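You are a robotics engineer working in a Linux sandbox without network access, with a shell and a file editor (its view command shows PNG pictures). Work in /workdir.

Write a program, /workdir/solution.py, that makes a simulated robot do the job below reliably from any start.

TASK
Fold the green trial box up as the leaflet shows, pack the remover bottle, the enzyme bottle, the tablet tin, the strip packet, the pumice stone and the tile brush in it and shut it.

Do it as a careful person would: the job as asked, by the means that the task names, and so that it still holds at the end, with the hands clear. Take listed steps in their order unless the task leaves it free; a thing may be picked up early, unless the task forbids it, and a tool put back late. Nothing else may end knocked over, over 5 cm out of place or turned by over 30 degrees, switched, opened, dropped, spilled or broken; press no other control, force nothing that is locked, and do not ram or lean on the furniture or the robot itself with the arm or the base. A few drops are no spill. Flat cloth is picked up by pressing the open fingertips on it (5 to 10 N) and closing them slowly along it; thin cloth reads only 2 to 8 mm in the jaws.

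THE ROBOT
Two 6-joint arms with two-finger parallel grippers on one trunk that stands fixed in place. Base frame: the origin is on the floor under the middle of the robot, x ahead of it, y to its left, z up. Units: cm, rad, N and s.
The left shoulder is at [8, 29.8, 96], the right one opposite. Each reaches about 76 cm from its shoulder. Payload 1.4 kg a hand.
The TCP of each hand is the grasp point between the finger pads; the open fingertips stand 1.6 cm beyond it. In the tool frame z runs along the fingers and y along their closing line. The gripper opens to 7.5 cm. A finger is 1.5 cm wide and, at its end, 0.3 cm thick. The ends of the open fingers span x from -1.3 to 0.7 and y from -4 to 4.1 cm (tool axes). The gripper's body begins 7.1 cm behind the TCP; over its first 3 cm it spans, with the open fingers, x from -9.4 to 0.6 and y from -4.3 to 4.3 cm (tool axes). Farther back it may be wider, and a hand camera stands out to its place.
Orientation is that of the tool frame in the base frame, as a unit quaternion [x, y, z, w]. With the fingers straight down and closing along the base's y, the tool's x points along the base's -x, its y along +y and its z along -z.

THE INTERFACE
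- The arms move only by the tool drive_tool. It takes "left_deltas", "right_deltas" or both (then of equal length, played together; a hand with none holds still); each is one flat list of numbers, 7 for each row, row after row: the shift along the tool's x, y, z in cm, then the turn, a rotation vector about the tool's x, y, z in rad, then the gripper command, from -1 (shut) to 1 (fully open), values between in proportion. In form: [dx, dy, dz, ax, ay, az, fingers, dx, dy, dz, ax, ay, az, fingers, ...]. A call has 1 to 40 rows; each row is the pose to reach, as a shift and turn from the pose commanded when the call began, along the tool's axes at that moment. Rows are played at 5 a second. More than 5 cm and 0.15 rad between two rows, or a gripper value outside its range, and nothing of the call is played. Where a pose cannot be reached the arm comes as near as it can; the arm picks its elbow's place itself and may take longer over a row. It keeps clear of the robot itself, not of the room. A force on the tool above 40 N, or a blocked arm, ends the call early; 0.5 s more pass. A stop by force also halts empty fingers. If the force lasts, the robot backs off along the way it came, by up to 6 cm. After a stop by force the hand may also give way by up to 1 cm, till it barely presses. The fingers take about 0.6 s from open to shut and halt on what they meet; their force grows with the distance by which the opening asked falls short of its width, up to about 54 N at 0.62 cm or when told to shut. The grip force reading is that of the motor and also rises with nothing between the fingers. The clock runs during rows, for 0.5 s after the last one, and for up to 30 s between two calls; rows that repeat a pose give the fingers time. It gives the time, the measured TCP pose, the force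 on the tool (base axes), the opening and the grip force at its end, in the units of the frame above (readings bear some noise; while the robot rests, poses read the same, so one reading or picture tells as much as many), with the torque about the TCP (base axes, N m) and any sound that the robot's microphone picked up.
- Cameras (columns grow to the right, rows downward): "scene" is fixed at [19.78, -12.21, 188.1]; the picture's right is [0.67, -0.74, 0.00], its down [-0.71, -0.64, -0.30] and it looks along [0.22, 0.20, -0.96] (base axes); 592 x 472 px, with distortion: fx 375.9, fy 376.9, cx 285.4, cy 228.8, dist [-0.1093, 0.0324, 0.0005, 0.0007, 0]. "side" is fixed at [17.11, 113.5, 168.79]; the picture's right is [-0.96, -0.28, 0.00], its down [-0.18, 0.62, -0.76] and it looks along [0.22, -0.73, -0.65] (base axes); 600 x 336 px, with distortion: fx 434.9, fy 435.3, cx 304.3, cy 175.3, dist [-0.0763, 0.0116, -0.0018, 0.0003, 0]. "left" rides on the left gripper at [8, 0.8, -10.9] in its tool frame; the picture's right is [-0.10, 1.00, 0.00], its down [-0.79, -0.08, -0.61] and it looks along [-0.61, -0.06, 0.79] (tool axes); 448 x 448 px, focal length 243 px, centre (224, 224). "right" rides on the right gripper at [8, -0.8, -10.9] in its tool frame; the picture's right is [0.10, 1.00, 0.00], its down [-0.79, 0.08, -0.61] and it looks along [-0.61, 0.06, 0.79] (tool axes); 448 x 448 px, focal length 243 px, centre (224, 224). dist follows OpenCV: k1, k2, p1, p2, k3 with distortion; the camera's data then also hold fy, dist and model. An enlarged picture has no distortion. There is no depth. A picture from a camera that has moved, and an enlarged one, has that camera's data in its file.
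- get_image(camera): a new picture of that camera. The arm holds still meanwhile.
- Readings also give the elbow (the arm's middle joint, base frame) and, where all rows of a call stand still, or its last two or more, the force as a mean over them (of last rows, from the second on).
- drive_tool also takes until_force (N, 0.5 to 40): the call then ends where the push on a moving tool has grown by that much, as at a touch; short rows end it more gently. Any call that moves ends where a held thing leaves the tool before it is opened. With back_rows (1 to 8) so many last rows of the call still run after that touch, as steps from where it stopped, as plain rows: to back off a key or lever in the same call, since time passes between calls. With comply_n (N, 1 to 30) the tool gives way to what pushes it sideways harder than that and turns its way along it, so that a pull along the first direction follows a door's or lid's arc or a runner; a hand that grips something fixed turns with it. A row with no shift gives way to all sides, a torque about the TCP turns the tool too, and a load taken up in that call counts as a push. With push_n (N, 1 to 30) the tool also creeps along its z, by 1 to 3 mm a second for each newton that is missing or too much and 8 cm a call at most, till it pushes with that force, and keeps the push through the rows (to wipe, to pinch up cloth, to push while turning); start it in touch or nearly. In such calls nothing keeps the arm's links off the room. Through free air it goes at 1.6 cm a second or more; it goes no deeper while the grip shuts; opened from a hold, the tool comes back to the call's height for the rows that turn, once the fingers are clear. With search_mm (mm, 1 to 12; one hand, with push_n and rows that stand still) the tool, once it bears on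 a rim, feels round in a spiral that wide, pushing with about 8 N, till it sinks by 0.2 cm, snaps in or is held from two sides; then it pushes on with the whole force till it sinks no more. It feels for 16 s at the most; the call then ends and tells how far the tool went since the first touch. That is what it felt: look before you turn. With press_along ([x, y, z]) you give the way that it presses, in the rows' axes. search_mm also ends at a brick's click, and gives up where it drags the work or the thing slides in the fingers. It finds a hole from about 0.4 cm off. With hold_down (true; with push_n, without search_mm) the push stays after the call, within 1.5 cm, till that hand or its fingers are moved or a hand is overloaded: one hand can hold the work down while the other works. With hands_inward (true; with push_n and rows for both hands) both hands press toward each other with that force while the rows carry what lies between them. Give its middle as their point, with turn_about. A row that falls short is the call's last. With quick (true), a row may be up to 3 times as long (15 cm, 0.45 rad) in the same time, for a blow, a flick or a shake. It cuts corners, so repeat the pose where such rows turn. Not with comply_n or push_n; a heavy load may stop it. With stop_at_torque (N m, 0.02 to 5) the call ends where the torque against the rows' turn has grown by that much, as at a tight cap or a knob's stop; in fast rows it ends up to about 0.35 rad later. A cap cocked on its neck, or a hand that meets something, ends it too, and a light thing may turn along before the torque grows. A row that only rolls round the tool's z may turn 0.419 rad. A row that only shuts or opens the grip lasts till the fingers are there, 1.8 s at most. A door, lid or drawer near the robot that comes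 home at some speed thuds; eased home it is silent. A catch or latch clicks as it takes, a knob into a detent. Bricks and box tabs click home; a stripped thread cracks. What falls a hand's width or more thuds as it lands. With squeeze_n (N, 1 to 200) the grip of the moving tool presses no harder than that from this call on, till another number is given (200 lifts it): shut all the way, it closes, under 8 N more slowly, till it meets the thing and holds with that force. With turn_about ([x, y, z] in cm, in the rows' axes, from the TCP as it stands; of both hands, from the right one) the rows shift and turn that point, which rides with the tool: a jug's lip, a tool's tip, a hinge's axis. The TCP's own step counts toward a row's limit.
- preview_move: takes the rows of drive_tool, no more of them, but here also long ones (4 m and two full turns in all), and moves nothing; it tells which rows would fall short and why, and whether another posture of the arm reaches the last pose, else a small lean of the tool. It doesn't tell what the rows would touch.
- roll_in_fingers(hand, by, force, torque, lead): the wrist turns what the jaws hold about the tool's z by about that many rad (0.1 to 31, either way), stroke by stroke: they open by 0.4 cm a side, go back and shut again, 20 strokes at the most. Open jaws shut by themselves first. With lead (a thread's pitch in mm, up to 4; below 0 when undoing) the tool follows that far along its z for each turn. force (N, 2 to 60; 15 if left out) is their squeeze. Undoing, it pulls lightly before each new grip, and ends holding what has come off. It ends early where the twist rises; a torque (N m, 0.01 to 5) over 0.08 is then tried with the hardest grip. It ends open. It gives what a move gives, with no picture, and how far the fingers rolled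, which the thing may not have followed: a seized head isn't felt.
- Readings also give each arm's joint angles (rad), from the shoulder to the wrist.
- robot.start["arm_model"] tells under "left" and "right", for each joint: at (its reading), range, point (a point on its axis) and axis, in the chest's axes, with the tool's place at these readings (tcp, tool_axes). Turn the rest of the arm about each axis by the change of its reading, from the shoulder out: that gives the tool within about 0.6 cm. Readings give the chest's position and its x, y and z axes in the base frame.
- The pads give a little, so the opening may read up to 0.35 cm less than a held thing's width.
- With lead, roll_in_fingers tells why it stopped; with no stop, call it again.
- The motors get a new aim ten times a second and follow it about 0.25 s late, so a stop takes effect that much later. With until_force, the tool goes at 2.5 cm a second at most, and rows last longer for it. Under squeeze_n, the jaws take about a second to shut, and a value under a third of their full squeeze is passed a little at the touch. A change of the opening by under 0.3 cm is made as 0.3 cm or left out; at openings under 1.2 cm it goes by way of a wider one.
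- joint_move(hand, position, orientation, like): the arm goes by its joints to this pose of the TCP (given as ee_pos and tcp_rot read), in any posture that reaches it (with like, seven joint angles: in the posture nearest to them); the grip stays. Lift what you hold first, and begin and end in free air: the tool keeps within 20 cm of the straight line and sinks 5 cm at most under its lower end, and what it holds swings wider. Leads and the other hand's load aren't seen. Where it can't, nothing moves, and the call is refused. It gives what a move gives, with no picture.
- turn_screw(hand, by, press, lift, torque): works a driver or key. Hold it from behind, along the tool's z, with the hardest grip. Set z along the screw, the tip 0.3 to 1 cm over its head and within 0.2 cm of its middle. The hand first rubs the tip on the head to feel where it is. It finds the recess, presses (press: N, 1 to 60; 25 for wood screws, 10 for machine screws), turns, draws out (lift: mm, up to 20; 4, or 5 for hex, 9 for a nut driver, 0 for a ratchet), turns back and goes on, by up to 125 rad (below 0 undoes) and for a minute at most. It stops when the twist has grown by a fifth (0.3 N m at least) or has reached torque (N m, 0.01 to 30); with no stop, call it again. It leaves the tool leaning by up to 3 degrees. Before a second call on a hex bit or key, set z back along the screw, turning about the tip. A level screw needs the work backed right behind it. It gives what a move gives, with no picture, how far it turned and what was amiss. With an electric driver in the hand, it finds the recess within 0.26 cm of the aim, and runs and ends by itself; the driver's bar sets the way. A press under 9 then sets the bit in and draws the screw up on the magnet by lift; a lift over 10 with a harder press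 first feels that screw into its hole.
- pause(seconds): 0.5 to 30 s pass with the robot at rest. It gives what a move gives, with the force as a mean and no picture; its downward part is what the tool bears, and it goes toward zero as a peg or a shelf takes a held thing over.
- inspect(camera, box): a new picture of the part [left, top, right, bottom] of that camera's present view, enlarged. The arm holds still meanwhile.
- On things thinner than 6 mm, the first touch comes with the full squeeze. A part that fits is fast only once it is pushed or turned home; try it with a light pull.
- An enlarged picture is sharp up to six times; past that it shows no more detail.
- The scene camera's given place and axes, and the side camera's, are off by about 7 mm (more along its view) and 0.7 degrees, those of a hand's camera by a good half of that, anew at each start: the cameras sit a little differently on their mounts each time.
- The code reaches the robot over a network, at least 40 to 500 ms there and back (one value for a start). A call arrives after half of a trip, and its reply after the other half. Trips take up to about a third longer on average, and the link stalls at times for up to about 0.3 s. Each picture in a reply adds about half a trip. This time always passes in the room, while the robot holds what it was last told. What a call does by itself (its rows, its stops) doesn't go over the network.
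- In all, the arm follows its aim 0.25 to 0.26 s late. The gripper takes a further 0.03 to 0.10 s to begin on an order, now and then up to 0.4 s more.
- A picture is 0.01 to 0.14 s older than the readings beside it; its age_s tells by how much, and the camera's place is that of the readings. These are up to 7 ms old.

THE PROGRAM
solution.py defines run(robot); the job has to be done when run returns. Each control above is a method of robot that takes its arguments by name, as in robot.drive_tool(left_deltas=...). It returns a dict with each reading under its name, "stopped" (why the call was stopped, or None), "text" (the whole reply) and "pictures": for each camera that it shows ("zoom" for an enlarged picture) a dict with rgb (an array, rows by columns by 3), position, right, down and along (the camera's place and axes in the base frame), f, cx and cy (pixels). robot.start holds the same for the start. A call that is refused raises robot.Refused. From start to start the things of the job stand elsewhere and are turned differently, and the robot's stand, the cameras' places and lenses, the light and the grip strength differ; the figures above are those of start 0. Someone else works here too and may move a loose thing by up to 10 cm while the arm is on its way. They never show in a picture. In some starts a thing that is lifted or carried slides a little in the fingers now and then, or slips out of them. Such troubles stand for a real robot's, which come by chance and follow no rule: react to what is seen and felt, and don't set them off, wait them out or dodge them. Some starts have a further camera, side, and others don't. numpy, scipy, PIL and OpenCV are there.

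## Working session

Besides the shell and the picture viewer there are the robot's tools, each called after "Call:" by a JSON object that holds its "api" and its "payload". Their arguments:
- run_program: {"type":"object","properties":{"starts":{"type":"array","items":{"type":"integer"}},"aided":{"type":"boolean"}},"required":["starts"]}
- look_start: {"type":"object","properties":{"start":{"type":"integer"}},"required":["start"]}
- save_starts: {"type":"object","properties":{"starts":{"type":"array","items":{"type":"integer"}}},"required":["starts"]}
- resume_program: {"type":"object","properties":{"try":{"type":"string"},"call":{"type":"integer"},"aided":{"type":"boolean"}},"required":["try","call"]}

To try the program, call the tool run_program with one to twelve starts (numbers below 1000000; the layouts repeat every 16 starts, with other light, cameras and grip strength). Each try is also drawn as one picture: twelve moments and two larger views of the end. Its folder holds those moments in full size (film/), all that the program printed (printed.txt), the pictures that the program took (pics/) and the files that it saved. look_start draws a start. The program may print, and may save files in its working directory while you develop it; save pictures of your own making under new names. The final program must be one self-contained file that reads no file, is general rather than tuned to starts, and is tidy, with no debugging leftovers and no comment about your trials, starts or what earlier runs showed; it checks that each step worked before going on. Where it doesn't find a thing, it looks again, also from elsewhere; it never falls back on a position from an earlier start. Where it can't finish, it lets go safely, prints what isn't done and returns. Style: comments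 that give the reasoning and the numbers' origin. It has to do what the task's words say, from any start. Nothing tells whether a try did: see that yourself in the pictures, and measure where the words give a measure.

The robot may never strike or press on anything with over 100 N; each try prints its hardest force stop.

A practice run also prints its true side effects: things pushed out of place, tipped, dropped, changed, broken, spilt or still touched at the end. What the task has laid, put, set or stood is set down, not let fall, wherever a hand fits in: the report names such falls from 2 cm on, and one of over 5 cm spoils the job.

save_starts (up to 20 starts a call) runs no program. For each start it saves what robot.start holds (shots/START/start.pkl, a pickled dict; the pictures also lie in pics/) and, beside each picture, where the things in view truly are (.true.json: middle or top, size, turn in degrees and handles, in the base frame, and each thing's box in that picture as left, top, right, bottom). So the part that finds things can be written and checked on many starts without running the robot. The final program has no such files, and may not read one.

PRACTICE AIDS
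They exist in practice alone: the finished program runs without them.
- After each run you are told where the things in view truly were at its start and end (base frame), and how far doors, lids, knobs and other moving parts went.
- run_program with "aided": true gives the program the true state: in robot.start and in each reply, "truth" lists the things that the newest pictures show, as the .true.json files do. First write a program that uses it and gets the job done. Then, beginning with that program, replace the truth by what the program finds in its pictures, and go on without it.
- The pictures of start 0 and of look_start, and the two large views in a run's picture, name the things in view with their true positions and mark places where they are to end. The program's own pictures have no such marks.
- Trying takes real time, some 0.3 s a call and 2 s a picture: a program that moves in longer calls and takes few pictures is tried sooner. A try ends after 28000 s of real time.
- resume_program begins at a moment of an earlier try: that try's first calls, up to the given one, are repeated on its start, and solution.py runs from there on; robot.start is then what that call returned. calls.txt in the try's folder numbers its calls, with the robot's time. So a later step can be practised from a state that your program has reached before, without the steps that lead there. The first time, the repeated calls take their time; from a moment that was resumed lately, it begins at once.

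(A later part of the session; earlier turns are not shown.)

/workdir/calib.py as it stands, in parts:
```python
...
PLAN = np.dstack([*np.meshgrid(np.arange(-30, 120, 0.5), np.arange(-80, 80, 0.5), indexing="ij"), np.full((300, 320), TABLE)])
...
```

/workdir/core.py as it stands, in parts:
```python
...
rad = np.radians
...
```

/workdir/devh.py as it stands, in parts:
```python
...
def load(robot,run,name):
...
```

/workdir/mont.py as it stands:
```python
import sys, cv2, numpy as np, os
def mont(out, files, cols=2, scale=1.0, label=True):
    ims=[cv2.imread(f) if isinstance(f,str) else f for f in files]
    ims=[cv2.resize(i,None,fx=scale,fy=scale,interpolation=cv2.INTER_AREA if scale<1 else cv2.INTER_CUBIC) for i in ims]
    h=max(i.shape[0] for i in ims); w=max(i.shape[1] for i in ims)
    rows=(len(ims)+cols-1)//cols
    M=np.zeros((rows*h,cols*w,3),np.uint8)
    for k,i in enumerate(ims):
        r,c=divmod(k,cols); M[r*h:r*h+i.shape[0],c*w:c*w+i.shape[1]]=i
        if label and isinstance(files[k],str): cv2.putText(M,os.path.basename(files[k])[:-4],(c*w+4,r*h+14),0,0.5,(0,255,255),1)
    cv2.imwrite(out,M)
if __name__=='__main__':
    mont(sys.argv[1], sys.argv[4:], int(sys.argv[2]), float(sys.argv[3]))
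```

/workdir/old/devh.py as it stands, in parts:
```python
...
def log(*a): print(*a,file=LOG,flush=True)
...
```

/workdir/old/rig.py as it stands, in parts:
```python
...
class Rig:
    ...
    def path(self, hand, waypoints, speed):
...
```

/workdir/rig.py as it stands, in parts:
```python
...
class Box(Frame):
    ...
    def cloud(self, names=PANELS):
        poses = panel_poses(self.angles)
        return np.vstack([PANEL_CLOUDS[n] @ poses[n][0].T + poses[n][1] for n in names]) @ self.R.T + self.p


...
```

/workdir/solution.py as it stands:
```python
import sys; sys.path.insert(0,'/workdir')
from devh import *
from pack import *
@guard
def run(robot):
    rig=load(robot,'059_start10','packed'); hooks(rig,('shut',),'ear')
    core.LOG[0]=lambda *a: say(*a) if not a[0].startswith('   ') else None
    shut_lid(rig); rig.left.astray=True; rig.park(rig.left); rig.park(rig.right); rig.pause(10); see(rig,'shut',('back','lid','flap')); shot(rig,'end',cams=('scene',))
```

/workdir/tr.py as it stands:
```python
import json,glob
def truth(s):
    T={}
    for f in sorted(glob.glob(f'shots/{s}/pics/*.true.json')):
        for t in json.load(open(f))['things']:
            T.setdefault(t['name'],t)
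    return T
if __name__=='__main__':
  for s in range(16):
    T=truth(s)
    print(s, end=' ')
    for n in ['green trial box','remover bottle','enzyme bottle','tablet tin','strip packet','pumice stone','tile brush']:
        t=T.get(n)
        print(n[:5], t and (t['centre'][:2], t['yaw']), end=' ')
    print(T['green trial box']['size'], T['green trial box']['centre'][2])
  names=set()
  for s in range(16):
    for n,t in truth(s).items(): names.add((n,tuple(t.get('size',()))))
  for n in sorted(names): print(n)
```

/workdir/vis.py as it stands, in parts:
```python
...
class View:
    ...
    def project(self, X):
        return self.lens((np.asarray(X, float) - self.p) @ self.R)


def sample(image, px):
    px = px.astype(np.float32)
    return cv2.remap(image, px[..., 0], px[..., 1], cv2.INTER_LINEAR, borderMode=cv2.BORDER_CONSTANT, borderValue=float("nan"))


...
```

```bash
cd /workdir; cut -c1-260 runs/060_start10/log.txt; R=runs/060_start10; python3 mont.py v/a.png 5 0.55 $(ls -tr $R/shut*right.png $R/shut.png $R/end*.png)
```

```text
began 11:41:55
PLAN shut 1.367251679589924 3.8714242228007407 [np.float64(5.368392762515876), np.float64(5.5044377153257225)] [-1.  0. -0.] [-0.99 -0.15  0.  ]
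  down [-1.96  0.97  3.19] [-0.41 -0.08 -0.05] back=90 flap=69 front=90 inner=94 lid=56 top=85
  taken over [-0.27  0.18 -0.2 ] [-0.23  0.35  1.58] back=90 fwing=87 flap=69 front=90 inner=94 lid=62 top=85
  backed [-0.1  -0.23  0.1 ] back=90 flap=69 front=90 inner=94 lid=62 top=85
  folded [-0.05  0.67  0.15] [-0.   -0.32  0.  ] [ 2.9  -2.21  1.45] [ 0.34  2.61 -0.78] back=89 flap=115 front=90 inner=94 lid=65 top=85
  folded [-0.02  0.41  0.15] [-0.   -0.32  0.  ] [ 2.9  -1.45  1.38] [ 0.45  2.5  -0.77] back=89 flap=111 front=90 inner=94 lid=65 top=85
  folded [-0.17  0.16 -0.21] [-0.   -0.33  0.  ] [ 0.08 -1.91  2.07] [ 0.73  1.58 -0.94] back=89 flap=105 front=90 inner=94 lid=66 top=85
  entered [-0.24 -0.38 -0.73] [ 0.8  -1.4   1.81] back=89 flap=102 front=90 inner=94 lid=82 top=85
  free [ 0.    0.23 -0.28] [-2.26 -0.12  1.51] back=88 flap=94 front=90 inner=94 top=85
  pressed [-0.18 -0.26 -0.99] [-0.01  0.66  8.18] back=90 flap=88 front=90 inner=94 lid=92 top=85
  off back=90 flap=88 front=90 inner=94 lid=92 top=85
realign before [ 2. -6. -3. -5.  3.  2.]
realign after [ 1. -9. -3. -3.  3.  0.]
SEE shut (164, 139) moved [ 0.92 -0.02] 0.5 now [41.62 -1.42] 9.5 {'back': 93, 'lid': 90, 'flap': 90} TRUE [40.7, -1.5, 74.1] 9.0 0 {'back': None, 'lid': None, 'flap': None}
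end [361] back=90? far=89? fBE=90? fFE=90? fwing=88? flap=88? front=90? inner=94? lid=92? near=90? nBE=90? nFE=90? nwing=88? top=85? box [40.7, -1.5, 74.1] 9.0 t0
took 115 s calls,real,robot: {'drive_tool': [17.0, 83.0, 61.0], 't': 934.0, 'get_image': [10.0, 9.0, 0.0], 'inspect': [18.0, 14.0, 0.0], 'joint_move': [1.0, 1.0, 1.0], 'pause': [1.0, 7.0, 11.0]}
```

View /workdir/v/a.png

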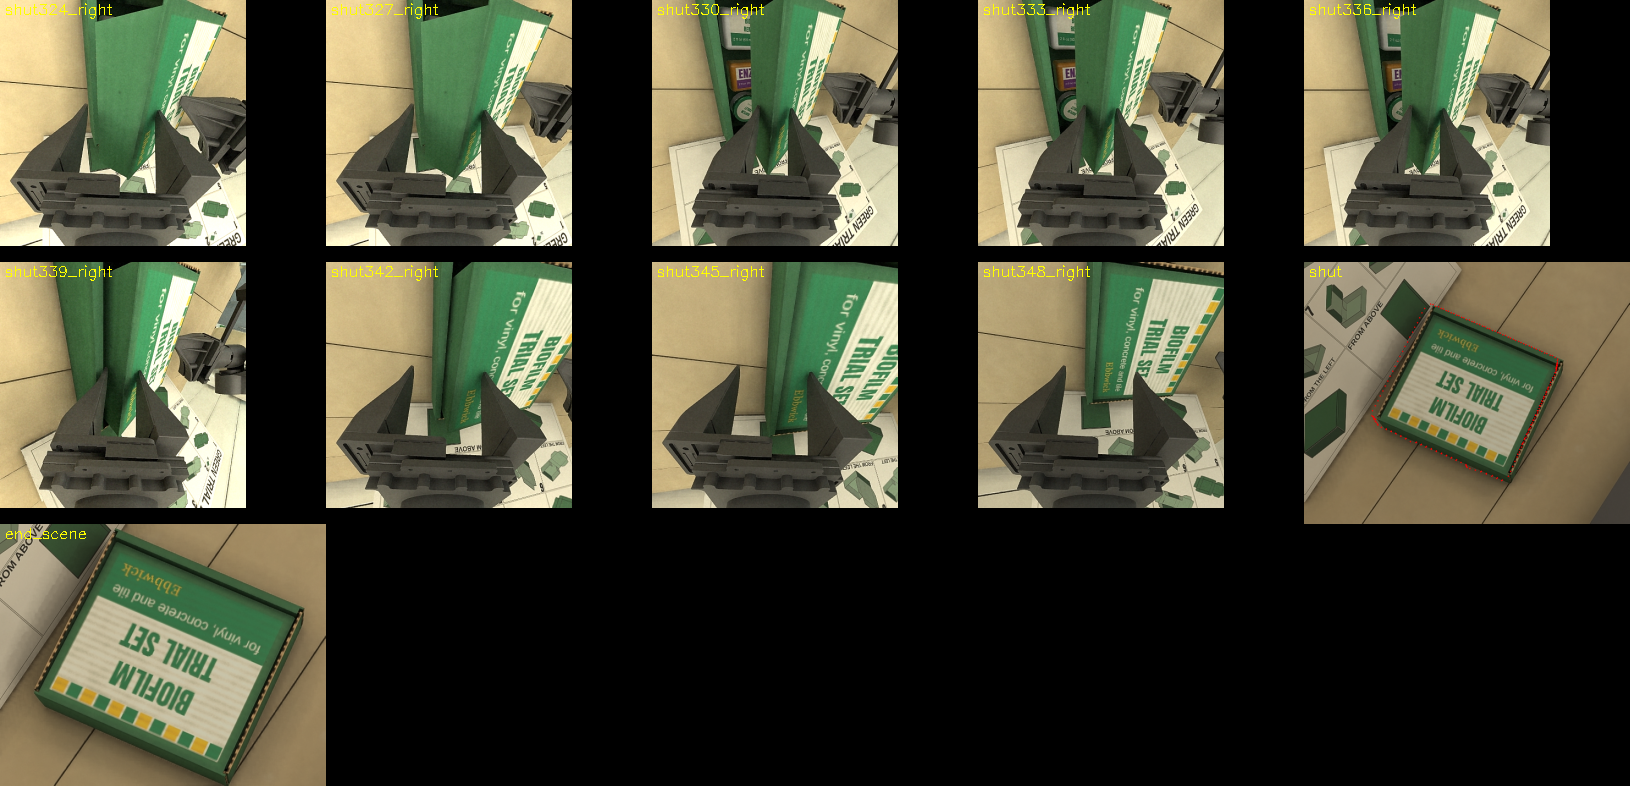

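```bash
cd /workdir
for d in runs/043_*; do echo $d $(grep -h -E "CAL|refused|EXC" $d/log.txt | cut -c1-24 | tr '\n' ' '); done; ls runs/047_start10/*.pkl runs/048_start10/*.pkl runs/042_start10/*.pkl runs/05[5-9]*/*.pkl | tr '\n' ' '; ls runs/043_start0/pics | head -8; ls runs/043_start0; du -sh runs
```

```text
runs/043_start0 CAL left 12 0.85 [ 0. CAL right 12 0.67 [ 0.02
runs/043_start1 CAL left 12 0.66 [-0. CAL right 12 0.79 [-0.01
runs/043_start11 CAL left 12 0.84 [ 0. shot refused None CAL right 11 1.87 [ 0.01
runs/043_start12 CAL left 12 0.61 [ 0.01 CAL right 12 1.57 [-0.01
runs/043_start13 CAL left 12 0.66 [-0.01 CAL right 12 0.81 [ 0.01
runs/043_start15 CAL left 12 0.69 [ 0.01 shot refused (np.int64(4 CAL right 11 0.82 [ 0.01
runs/043_start2 shot refused (np.int64(6 CAL left 11 0.58 [ 0.01 shot refused (np.int64(1 CAL right 11 0.83 [ 0.01
runs/043_start3 CAL left 12 1.06 [-0. shot refused (np.int64(4 CAL right 11 0.86 [ 0.01
runs/043_start4 CAL left 12 0.76 [ 0.01 shot refused (np.int64(9 shot refused (np.int64(1 CAL right 10 0.68 [ 0.
runs/043_start5 CAL left 12 3.16 [ 0.01 CAL right 12 0.89 [-0.
runs/043_start6 CAL left 12 0.62 [ 0.01 shot refused (np.int64(2 CAL right 11 0.76 [ 0.
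runs/043_start8 CAL left 12 0.69 [-0. CAL right 12 1.04 [ 0.02
runs/042_start10/back_scene.pkl runs/042_start10/back_side.pkl runs/042_start10/rolled_right.pkl runs/042_start10/rolled_scene.pkl runs/042_start10/rolled_side.pkl runs/042_start10/st_back.pkl runs/042_start10/st_front.pkl runs/042_start10/st_rolled.pkl runs/047_start10/rolled_right.pkl runs/047_start10/rolled_side.pkl runs/047_start10/st_ears.pkl runs/047_start10/st_front.pkl runs/047_start10/st_rolled.pkl runs/047_start10/st_sides.pkl runs/048_start10/st_front.pkl runs/055_start10/back206_left.pkl runs/055_start10/back208_left.pkl runs/055_start10/back210_left.pkl runs/055_start10/back212_left.pkl runs/055_start10/back_scene.pkl runs/055_start10/back_side.pkl runs/055_start10/st_back.pkl runs/055_start10/st_rolled.pkl runs/056_start10/far.pkl runs/056_start10/flap.pkl runs/056_start10/flap237_left.pkl runs/056_start10/flap239_left.pkl runs/056_start10/flap241_left.pkl runs/056_start10/near.pkl runs/056_start10/st_flap.pkl runs/056_start10/st_tipped.pkl runs/056_start10/st_wings.pkl runs/056_start10/tip198_right.pkl runs/056_start10/tip201_right.pkl runs/056_start10/tip203_right.pkl runs/056_start10/tipped.pkl runs/056_start10/wing212_left.pkl runs/056_start10/wing214_left.pkl runs/056_start10/wing217_left.pkl runs/056_start10/wing219_left.pkl runs/056_start10/wing223_left.pkl runs/056_start10/wing225_left.pkl runs/056_start10/wing228_left.pkl runs/056_start10/wing230_left.pkl runs/057_start10/far.pkl runs/057_start10/flat.pkl runs/057_start10/near.pkl runs/057_start10/st_tipped.pkl runs/057_start10/st_wings.pkl runs/057_start10/tipped.pkl runs/057_start10/wing213_left.pkl runs/057_start10/wing216_left.pkl runs/057_start10/wing218_left.pkl runs/057_start10/wing228_left.pkl runs/057_start10/wing231_left.pkl runs/057_start10/wing233_left.pkl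 runs/058_start10/flap.pkl runs/058_start10/flat.pkl runs/058_start10/st_flap.pkl runs/059_start10/end_side.pkl runs/059_start10/flap.pkl runs/059_start10/flat.pkl runs/059_start10/item262_right.pkl runs/059_start10/item266_right.pkl runs/059_start10/item270_right.pkl runs/059_start10/item274_right.pkl runs/059_start10/item278_right.pkl runs/059_start10/item282_right.pkl runs/059_start10/item287_left.pkl runs/059_start10/item291_left.pkl runs/059_start10/item295_left.pkl runs/059_start10/item299_left.pkl runs/059_start10/item303_left.pkl runs/059_start10/item307_left.pkl runs/059_start10/packed.pkl runs/059_start10/shut.pkl runs/059_start10/shut319_left.pkl runs/059_start10/shut319_side.pkl runs/059_start10/shut322_left.pkl runs/059_start10/shut322_side.pkl runs/059_start10/shut325_right.pkl runs/059_start10/shut325_side.pkl runs/059_start10/shut328_right.pkl runs/059_start10/shut328_side.pkl runs/059_start10/shut331_right.pkl runs/059_start10/shut331_side.pkl runs/059_start10/shut334_right.pkl runs/059_start10/shut334_side.pkl runs/059_start10/shut337_right.pkl runs/059_start10/shut337_side.pkl runs/059_start10/shut340_right.pkl runs/059_start10/shut340_side.pkl runs/059_start10/st_flap.pkl runs/059_start10/st_packed.pkl 000_left.json
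000_left.png
000_right.json
000_right.png
000_scene.json
000_scene.png
000_side.json
000_side.png
calls.txt
film
film.png
log.txt
pics
printed.txt
solution.py
st_cal.pkl
1.4G	runs
```

```bash
cd /workdir && cat runs/043_start5/log.txt | cut -c1-250; cat runs/043_start11/log.txt | cut -c1-250;  ls runs/043_start5/pics/*.png | xargs -n1 basename | tr '\n' ' '; cat runs/043_start5/solution.py; python3 mont.py v/a.png 6 0.5 $(ls runs/043_start5/pics/*left.png | tail -12); ls runs/042_start10/*.png runs/047_start10/*.png runs/048_start10/*.png
```

```text
began 09:21:35
camera 223 0.29 [-0.55 -0.15 -1.48]
camera 215 0.28 [-1.88 -0.56 -0.81]
blank 0.91 [44.27  9.73 74.  ] -12.3 leaflet 0.89 [72.5 19.  74. ] edge 24.0
[] [5]  box [45.1, 10.2, 74.1] -12.0 t0
CAL left 12 3.16 [ 0.01 -0.07  0.08 -0.09  0.01 -0.05  0.01  0.03 -0.   -0.85 -0.35  0.91  0.18  0.72  0.76 -0.   -0.01 -0.01]
CAL right 12 0.89 [-0.    0.03 -0.01 -0.02  0.   -0.06  0.01 -0.01 -0.   -1.68 -0.08  0.06 -0.76  0.13  1.08 -0.    0.   -0.  ]
CHECKPOINT cal 55
took 222 s calls,real,robot: {'drive_tool': [27.0, 165.0, 116.0], 't': 120.0, 'get_image': [25.0, 47.0, 0.0], 'inspect': [3.0, 5.0, 0.0]}
began 09:22:25
camera 225 0.31 [0.81 0.95 0.35]
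camera 214 0.24 [-1.81  1.93 -0.97]
blank 0.9 [51.34  5.26 74.  ] 22.2 leaflet 0.91 [74. 12. 74.] edge 28.5
[] [5]  box [52.8, 3.5, 74.1] 22.0 t0
CAL left 12 0.84 [ 0.    0.03 -0.02  0.03 -0.01  0.04 -0.   -0.02 -0.   -0.7   2.1  -0.46 -0.01 -0.01 -0.09  0.   -0.   -0.  ]
shot refused None
CAL right 11 1.87 [ 0.01  0.08 -0.03  0.09  0.    0.06  0.02 -0.04  0.    0.81  0.86  0.08  0.49  0.07 -1.39 -0.   -0.   -0.  ]
CHECKPOINT cal 55
took 208 s calls,real,robot: {'drive_tool': [27.0, 150.0, 118.0], 't': 122.0, 'get_image': [25.0, 47.0, 0.0], 'inspect': [3.0, 6.0, 0.0]}
000_left.png 000_right.png 000_scene.png 000_side.png 002_scene.png 003_zoom.png 004_zoom.png 005_zoom.png 008_left.png 010_left.png 013_left.png 016_left.png 019_left.png 021_left.png 024_left.png 026_left.png 029_left.png 031_left.png 034_left.png 036_left.png 041_right.png 043_right.png 046_right.png 048_right.png 051_right.png 053_right.png 056_right.png 059_right.png 061_right.png 064_right.png 066_right.png 069_right.png import sys; sys.path.insert(0,'/workdir')
from devh import *
from fold import *
@guard
def run(robot):
    rig=begin(robot); hush(); core.LOG[0]=lambda *a: say(*a) if not a[0].startswith('   ') else None
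    get_bearings(rig)
    T=rig.robot.truth
    if T: rig.obstacles.update({n:item_cloud(T[n]) for n in ITEMN if n in T}); say([n for n in ITEMN if n not in T],rig.robot.state())
    for h in rig.hands.values(): survey(rig,h)
    save('cal',rig)
runs/042_start10/back_scene.png
runs/042_start10/back_side.png
runs/042_start10/film.png
runs/042_start10/rolled_right.png
runs/042_start10/rolled_scene.png
runs/042_start10/rolled_side.png
runs/047_start10/film.png
runs/047_start10/rolled_right.png
runs/047_start10/rolled_side.png
runs/048_start10/film.png
```

View /workdir/v/a.png

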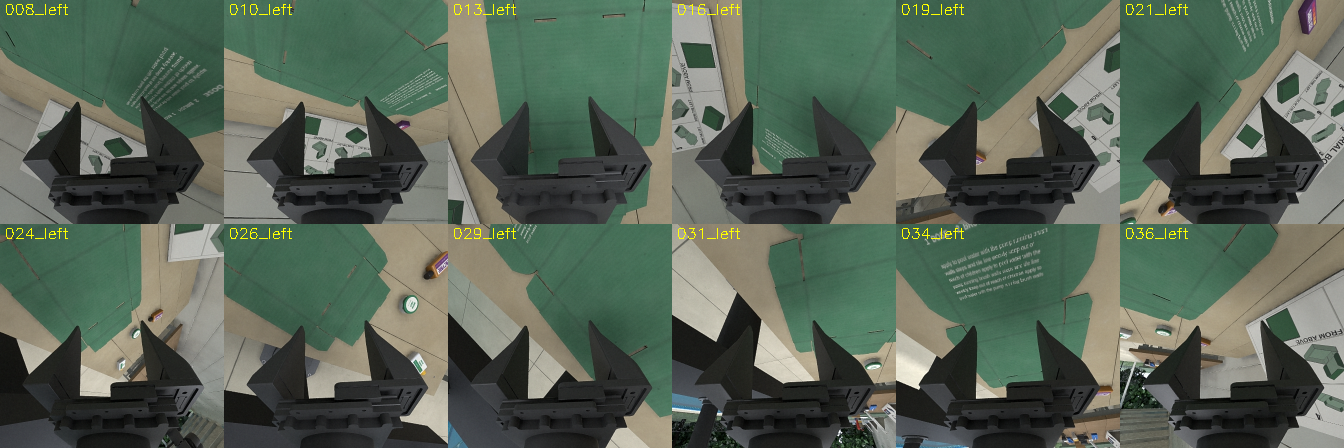

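```bash
cd /workdir && python3 mont.py v/a.png 6 0.55 $(ls -tr runs/059_start10/item*.png); ls runs/047_start10/pics/*.png | xargs -n1 basename | tr '\n' ' '; python3 mont.py v/c.png 4 0.62 $(for s in 0 1 2 3 4 5 6 7 8 9 11 12 13 14 15 10; do ls shots/$s/pics/*scene.png; done)
```

```text
142_scene.png 152_right.png 154_right.png 158_right.png 161_right.png 170_left.png 175_left.png 183_right.png 188_right.png 191_right.png 195_right.png 201_right.png 204_right.png 207_right.png 212_right.png 214_right.png 216_zoom.png 217_right.png 
```

View /workdir/v/a.png

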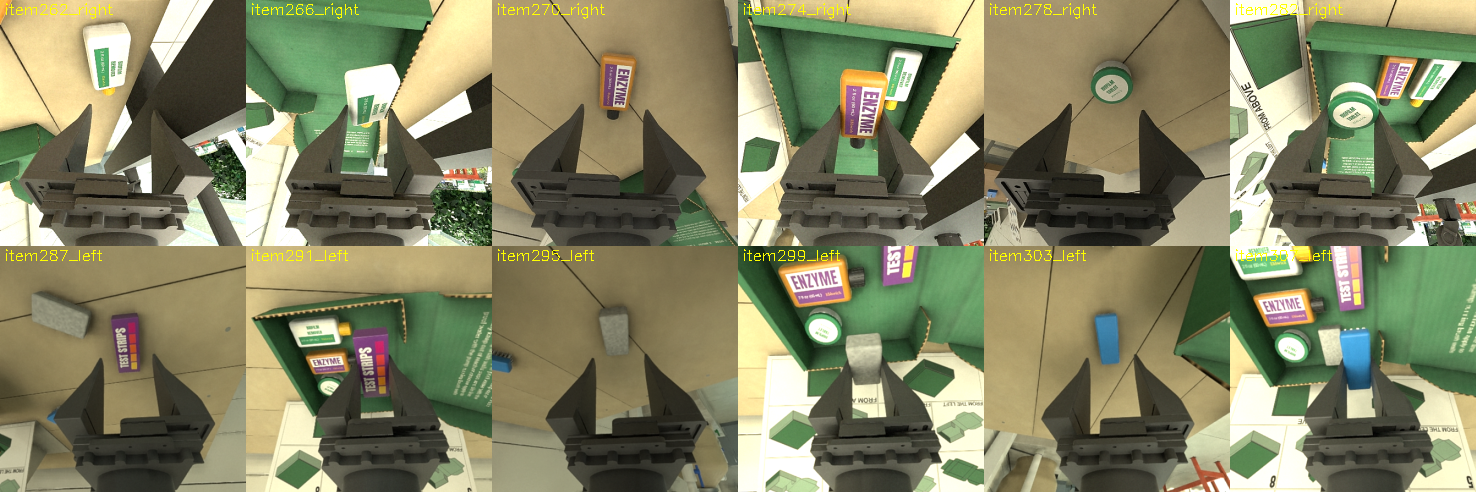

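View /workdir/v/c.png

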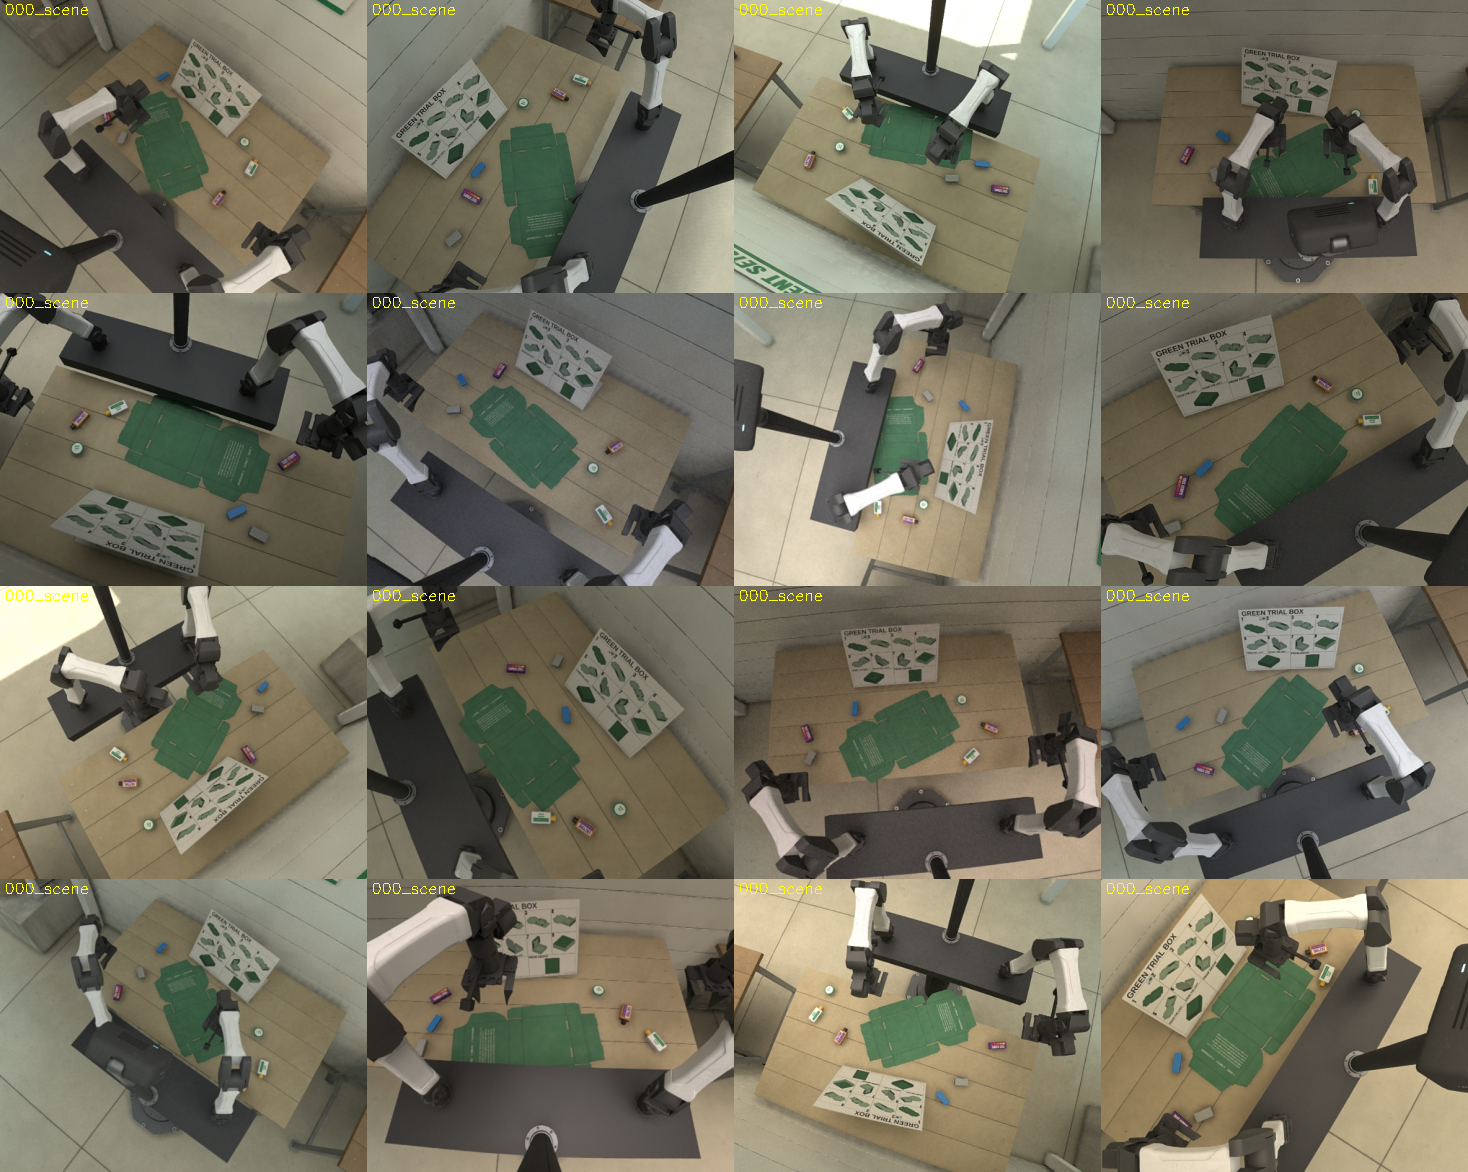

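```bash
cd /workdir && R=runs/047_start10/pics; python3 mont.py v/a.png 4 0.8 $R/170_left.png $R/175_left.png $R/183_right.png $R/188_right.png runs/042_start10/rolled_scene.png runs/059_start10/flat.png runs/059_start10/packed.png runs/057_start10/far.png; cat runs/047_start10/log.txt | cut -c1-200 | sed -n 8,30p
```

```text
CHECKPOINT sides 122
PLAN left 24 -2.3 2.3
  hold right [ -4. -14.   0.] [-0.41 -0.05 -0.22] [ 0.65 -0.23 13.77]
ear far back ear [-0.34 -0.94  0.  ] [ 0.  0. -1.]
  at [ 0.75 -0.15  0.2 ] [-2.03  1.45  0.72]
fBE=83 fFE=-11 nFE=-10
ear near back ear [ 0.    0.87 -0.5 ] [ 0.   -0.5  -0.87]
  at [-1.45  5.13 -0.79] [-4.1  13.36 10.44]
fBE=83 nBE=17 nFE=-10
PLAN right 25 -6.5 0.2
  hold left [-4. 14.  0.] [-0.41  0.23  0.04] [ 0.18 -0.54 18.06]
ear far front ear [-0.33  0.91 -0.26] [ 0.09 -0.24 -0.97]
  at [0.56 0.26 0.26] [-2.21 -1.93  0.43]
fFE=85 nBE=17
ear near front ear [0. 1. 0.] [ 0.  0. -1.]
  at [-0.64 -0.08 -0.06] [ 1.95  0.02 -0.5 ]
nBE=17 nFE=84
CHECKPOINT ears 145
  nudged [-0.44 -0.2  -0.59] far=92 fBE=83 fFE=85 nBE=17
  nudged [ 0.22  0.05 -0.09] near=92 nBE=17 nFE=84
end [  0.   -20.02   0.  ] [-1.  0. -0.] [ 0.    0.71 -0.71]
  down [-0.29 -0.78  0.  ] level -0.47
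  pried nBE=17 nFE=84
```

View /workdir/v/a.png

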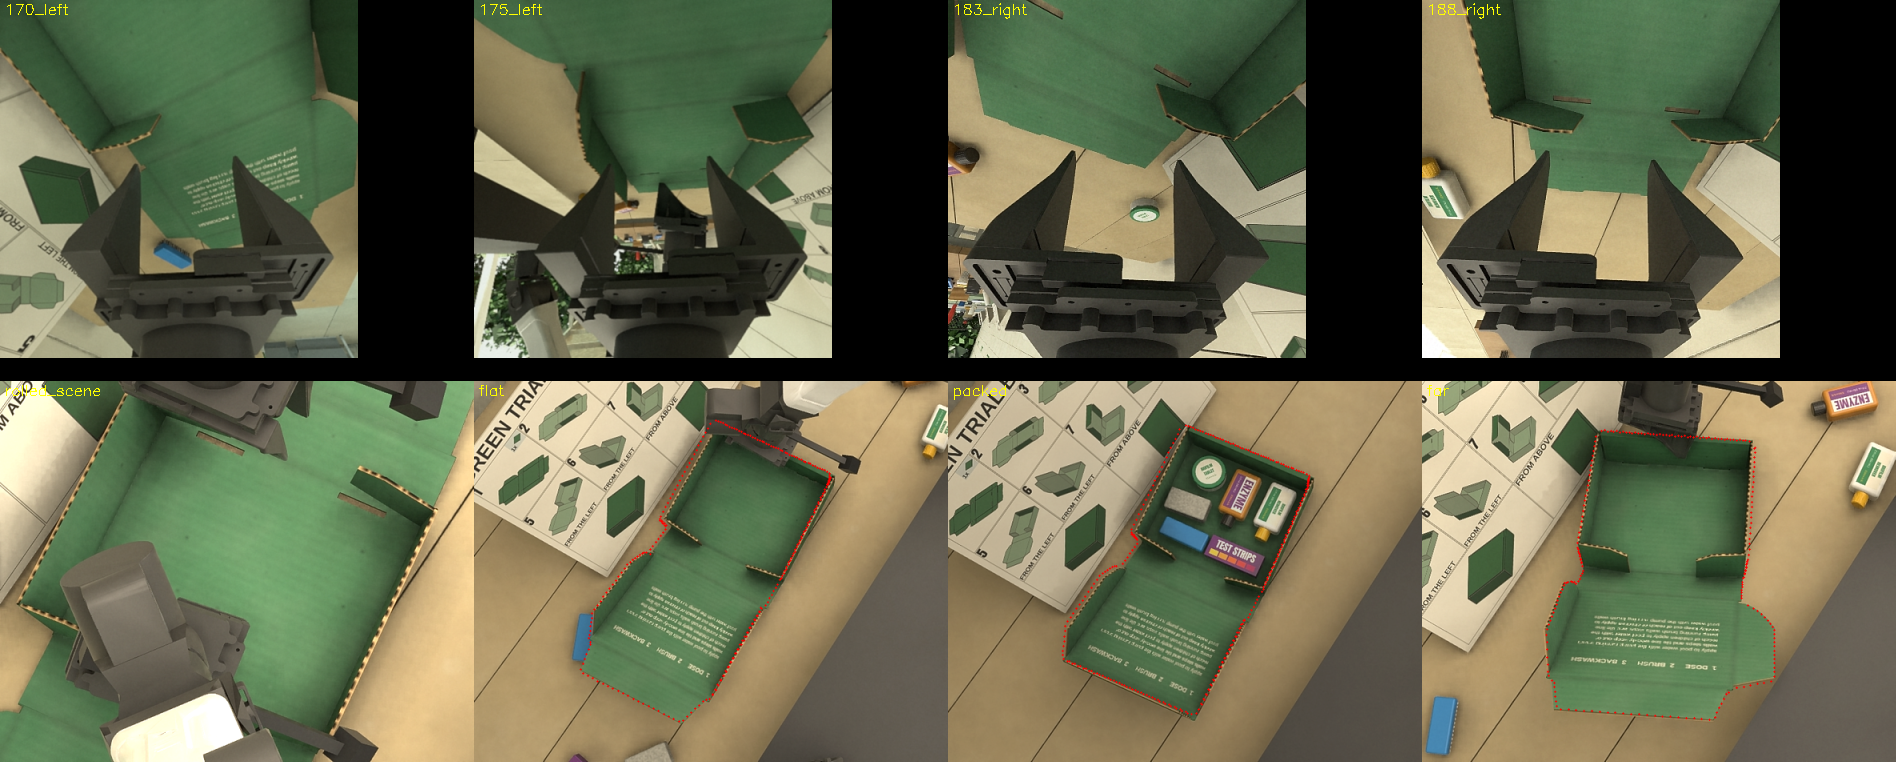

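```bash
cd /workdir && cp -r *.py old/ && cat > /tmp/col.py <<'E'
import sys,os; sys.path.insert(0,'/workdir'); os.chdir('/workdir')
from tr import truth
os.chdir('/tmp/dry')
from devh import *
os.chdir('/workdir')
np.set_printoptions(precision=2,suppress=True,linewidth=220)
for s in range(16):
    S=pickle.load(open(f'/workdir/shots/{s}/start.pkl','rb')); T=truth(s); t=T['green trial box']; box=Box(*t['centre'][:2],rad(t['yaw']))
    for cam in ('scene','side'):
        if cam not in S['pictures']: continue
        v=View(S['pictures'][cam]); im=cv2.GaussianBlur(v.rgb.astype(np.float32),(0,0),0.8)
        def col(P): 
            c=sample(im,v.project(P)[None])[0]; return c[np.isfinite(c[:,0])]
        g=col(box.cloud()); g=np.median(g[g[:,1]>1.12*g[:,0]],0)
        P=PLAN[(np.abs(PLAN[...,0]-box.p[0]-6)<9)&(np.abs(PLAN[...,1])<55)]; w=col(P); w=np.median(w[(w[:,1]<w[:,0])&(w[:,2]<.9*w[:,0])],0)
        L=lambda c: np.log((c[1:]+6)/(c[0]+6))
        rel=lambda c: np.r_[L(c)-L(w),c[1]/w[1]]
        out=''
        for n in ('pumice stone','tile brush'):
            if n in T: c=col(np.array(T[n]['centre'])+np.array([[0,0,1.1]])); out+=f' {n[:3]} {rel(c[0]) if len(c) else 0}'
        if cam=='scene' or s<6: print(s,cam[:4],S['pictures'][cam]['position'],'wood',w.round(),L(w),'card',rel(g),out)
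print([s for s in range(16) if 'side' in pickle.load(open(f'/workdir/shots/{s}/start.pkl','rb'))['pictures']])
E
python3 /tmp/col.py; cat runs/043_start5/pics/008_left.json
```

```text
0 scen [ 19.78 -12.21 188.1 ] wood [136. 119.  89.] [-0.13 -0.4 ] card [0.47 0.43 0.71]  pum [0.09 0.26 0.89] til [0.54 1.05 0.68]
0 side [ 17.11 113.5  168.79] wood [111. 100.  75.] [-0.1  -0.37] card [0.46 0.41 0.84]  pum [0.09 0.26 1.09] til [0.78 1.36 0.85]
1 scen [ 23.25  29.29 181.54] wood [116. 109.  86.] [-0.06 -0.28] card [0.48 0.43 0.81]  pum [0.09 0.26 0.94] til [0.69 1.25 0.82]
1 side [ 80.32 -47.76 162.83] wood [138. 129. 103.] [-0.07 -0.28] card [0.46 0.42 0.8 ]  pum [0.09 0.24 0.94] til [0.78 1.36 0.83]
2 scen [ 69.58  20.   188.  ] wood [142. 136. 105.] [-0.04 -0.28] card [0.46 0.4  0.73]  pum [0.09 0.24 0.92] til [0.58 1.11 0.81]
2 side [ 27.48  98.34 142.6 ] wood [136. 125.  98.] [-0.08 -0.31] card [0.46 0.4  0.8 ]  pum [0.08 0.23 1.04] til [0.55 1.09 0.94]
3 scen [ -6.49  10.95 217.84] wood [100.  89.  67.] [-0.12 -0.37] card [0.47 0.41 0.8 ]  pum [0.05 0.15 0.93] til [0.73 1.32 0.77]
3 side [ 17.49  80.05 156.8 ] wood [96. 84. 63.] [-0.13 -0.39] card [0.47 0.41 0.83]  pum [0.09 0.26 1.2 ] til [0.81 1.42 0.86]
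4 scen [ 62.93  22.28 182.61] wood [111. 103.  82.] [-0.07 -0.29] card [0.48 0.43 0.82]  pum [0.09 0.25 0.87] til [0.33 0.72 0.55]
4 side [-29.8  -82.48 228.7 ] wood [117. 110.  87.] [-0.05 -0.27] card [0.47 0.44 0.91]  pum [0.08 0.24 0.95] til [0.37 0.73 0.83]
5 scen [ 17.98 -12.34 182.78] wood [125. 115.  99.] [-0.08 -0.22] card [0.48 0.43 0.8 ]  pum [0.08 0.25 0.95] til [0.9  1.5  0.68]
5 side [ 80.92 -50.09 156.89] wood [126. 114.  94.] [-0.09 -0.27] card [0.47 0.41 0.8 ]  pum [0.09 0.24 0.98] til [0.43 0.85 0.78]
6 scen [ 36.37  -0.2  187.96] wood [176. 158. 128.] [-0.1 -0.3] card [0.46 0.4  0.74]  pum [0.05 0.12 0.73] til [0.14 0.35 0.62]
7 scen [ 14.72  21.89 188.44] wood [106.  95.  71.] [-0.1  -0.37] card [0.48 0.43 0.75]  pum [0.09 0.27 1.01] til [0.62 1.16 0.82]
8 scen [ 63.21 -14.29 186.63] wood [146. 130.  98.] [-0.11 -0.38] card [0.47 0.41 0.73]  pum [0.1  0.25 0.95] til [0.67 1.23 0.79]
9 scen [ 29.67 -36.58 180.5 ] wood [106.  94.  70.] [-0.1  -0.38] card [0.48 0.43 0.83]  pum [0.09 0.26 1.03] til [0.82 1.44 0.87]
10 scen [ 14.76  19.34 185.26] wood [151. 130.  91.] [-0.15 -0.48] card [0.46 0.41 0.83]  pum [0.09 0.26 1.04] til [0.69 1.27 0.87]
11 scen [ 24.56   8.94 187.24] wood [125. 106.  80.] [-0.16 -0.43] card [0.47 0.43 0.85]  pum [0.09 0.27 0.98] til [0.31 0.68 0.69]
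12 scen [ 26.92   0.22 187.41] wood [125. 117.  97.] [-0.07 -0.25] card [0.47 0.42 0.81]  pum [0.08 0.25 1.04] til [0.82 1.41 0.8 ]
13 scen [ -5.56 -15.63 214.28] wood [126. 117.  91.] [-0.07 -0.31] card [0.47 0.42 0.74]  pum [0.09 0.26 1.01] til [0.3  0.67 0.73]
14 scen [  1.91   0.32 147.75] wood [142. 121.  92.] [-0.15 -0.41] card [0.46 0.41 0.79]  pum [0.09 0.26 1.  ] til [0.68 1.24 0.6 ]
15 scen [ 58.08   2.41 186.25] wood [178. 156. 117.] [-0.13 -0.41] card [0.46 0.41 0.8 ]  pum [0.04 0.14 0.82] til [ 0.01 -0.02  0.63]
[0, 1, 2, 3, 4, 5, 6, 7, 8, 9, 10, 11, 12, 13, 14, 15]
{"position": [33.71, 30.43, 89.91], "right": [-0.0856, 0.8877, -0.4525], "down": [0.5168, 0.4278, 0.7415], "along": [0.8518, -0.1704, -0.4954], "f": 243.3, "cx": 224.0, "cy": 224.0, "age_s": 0.044}
```

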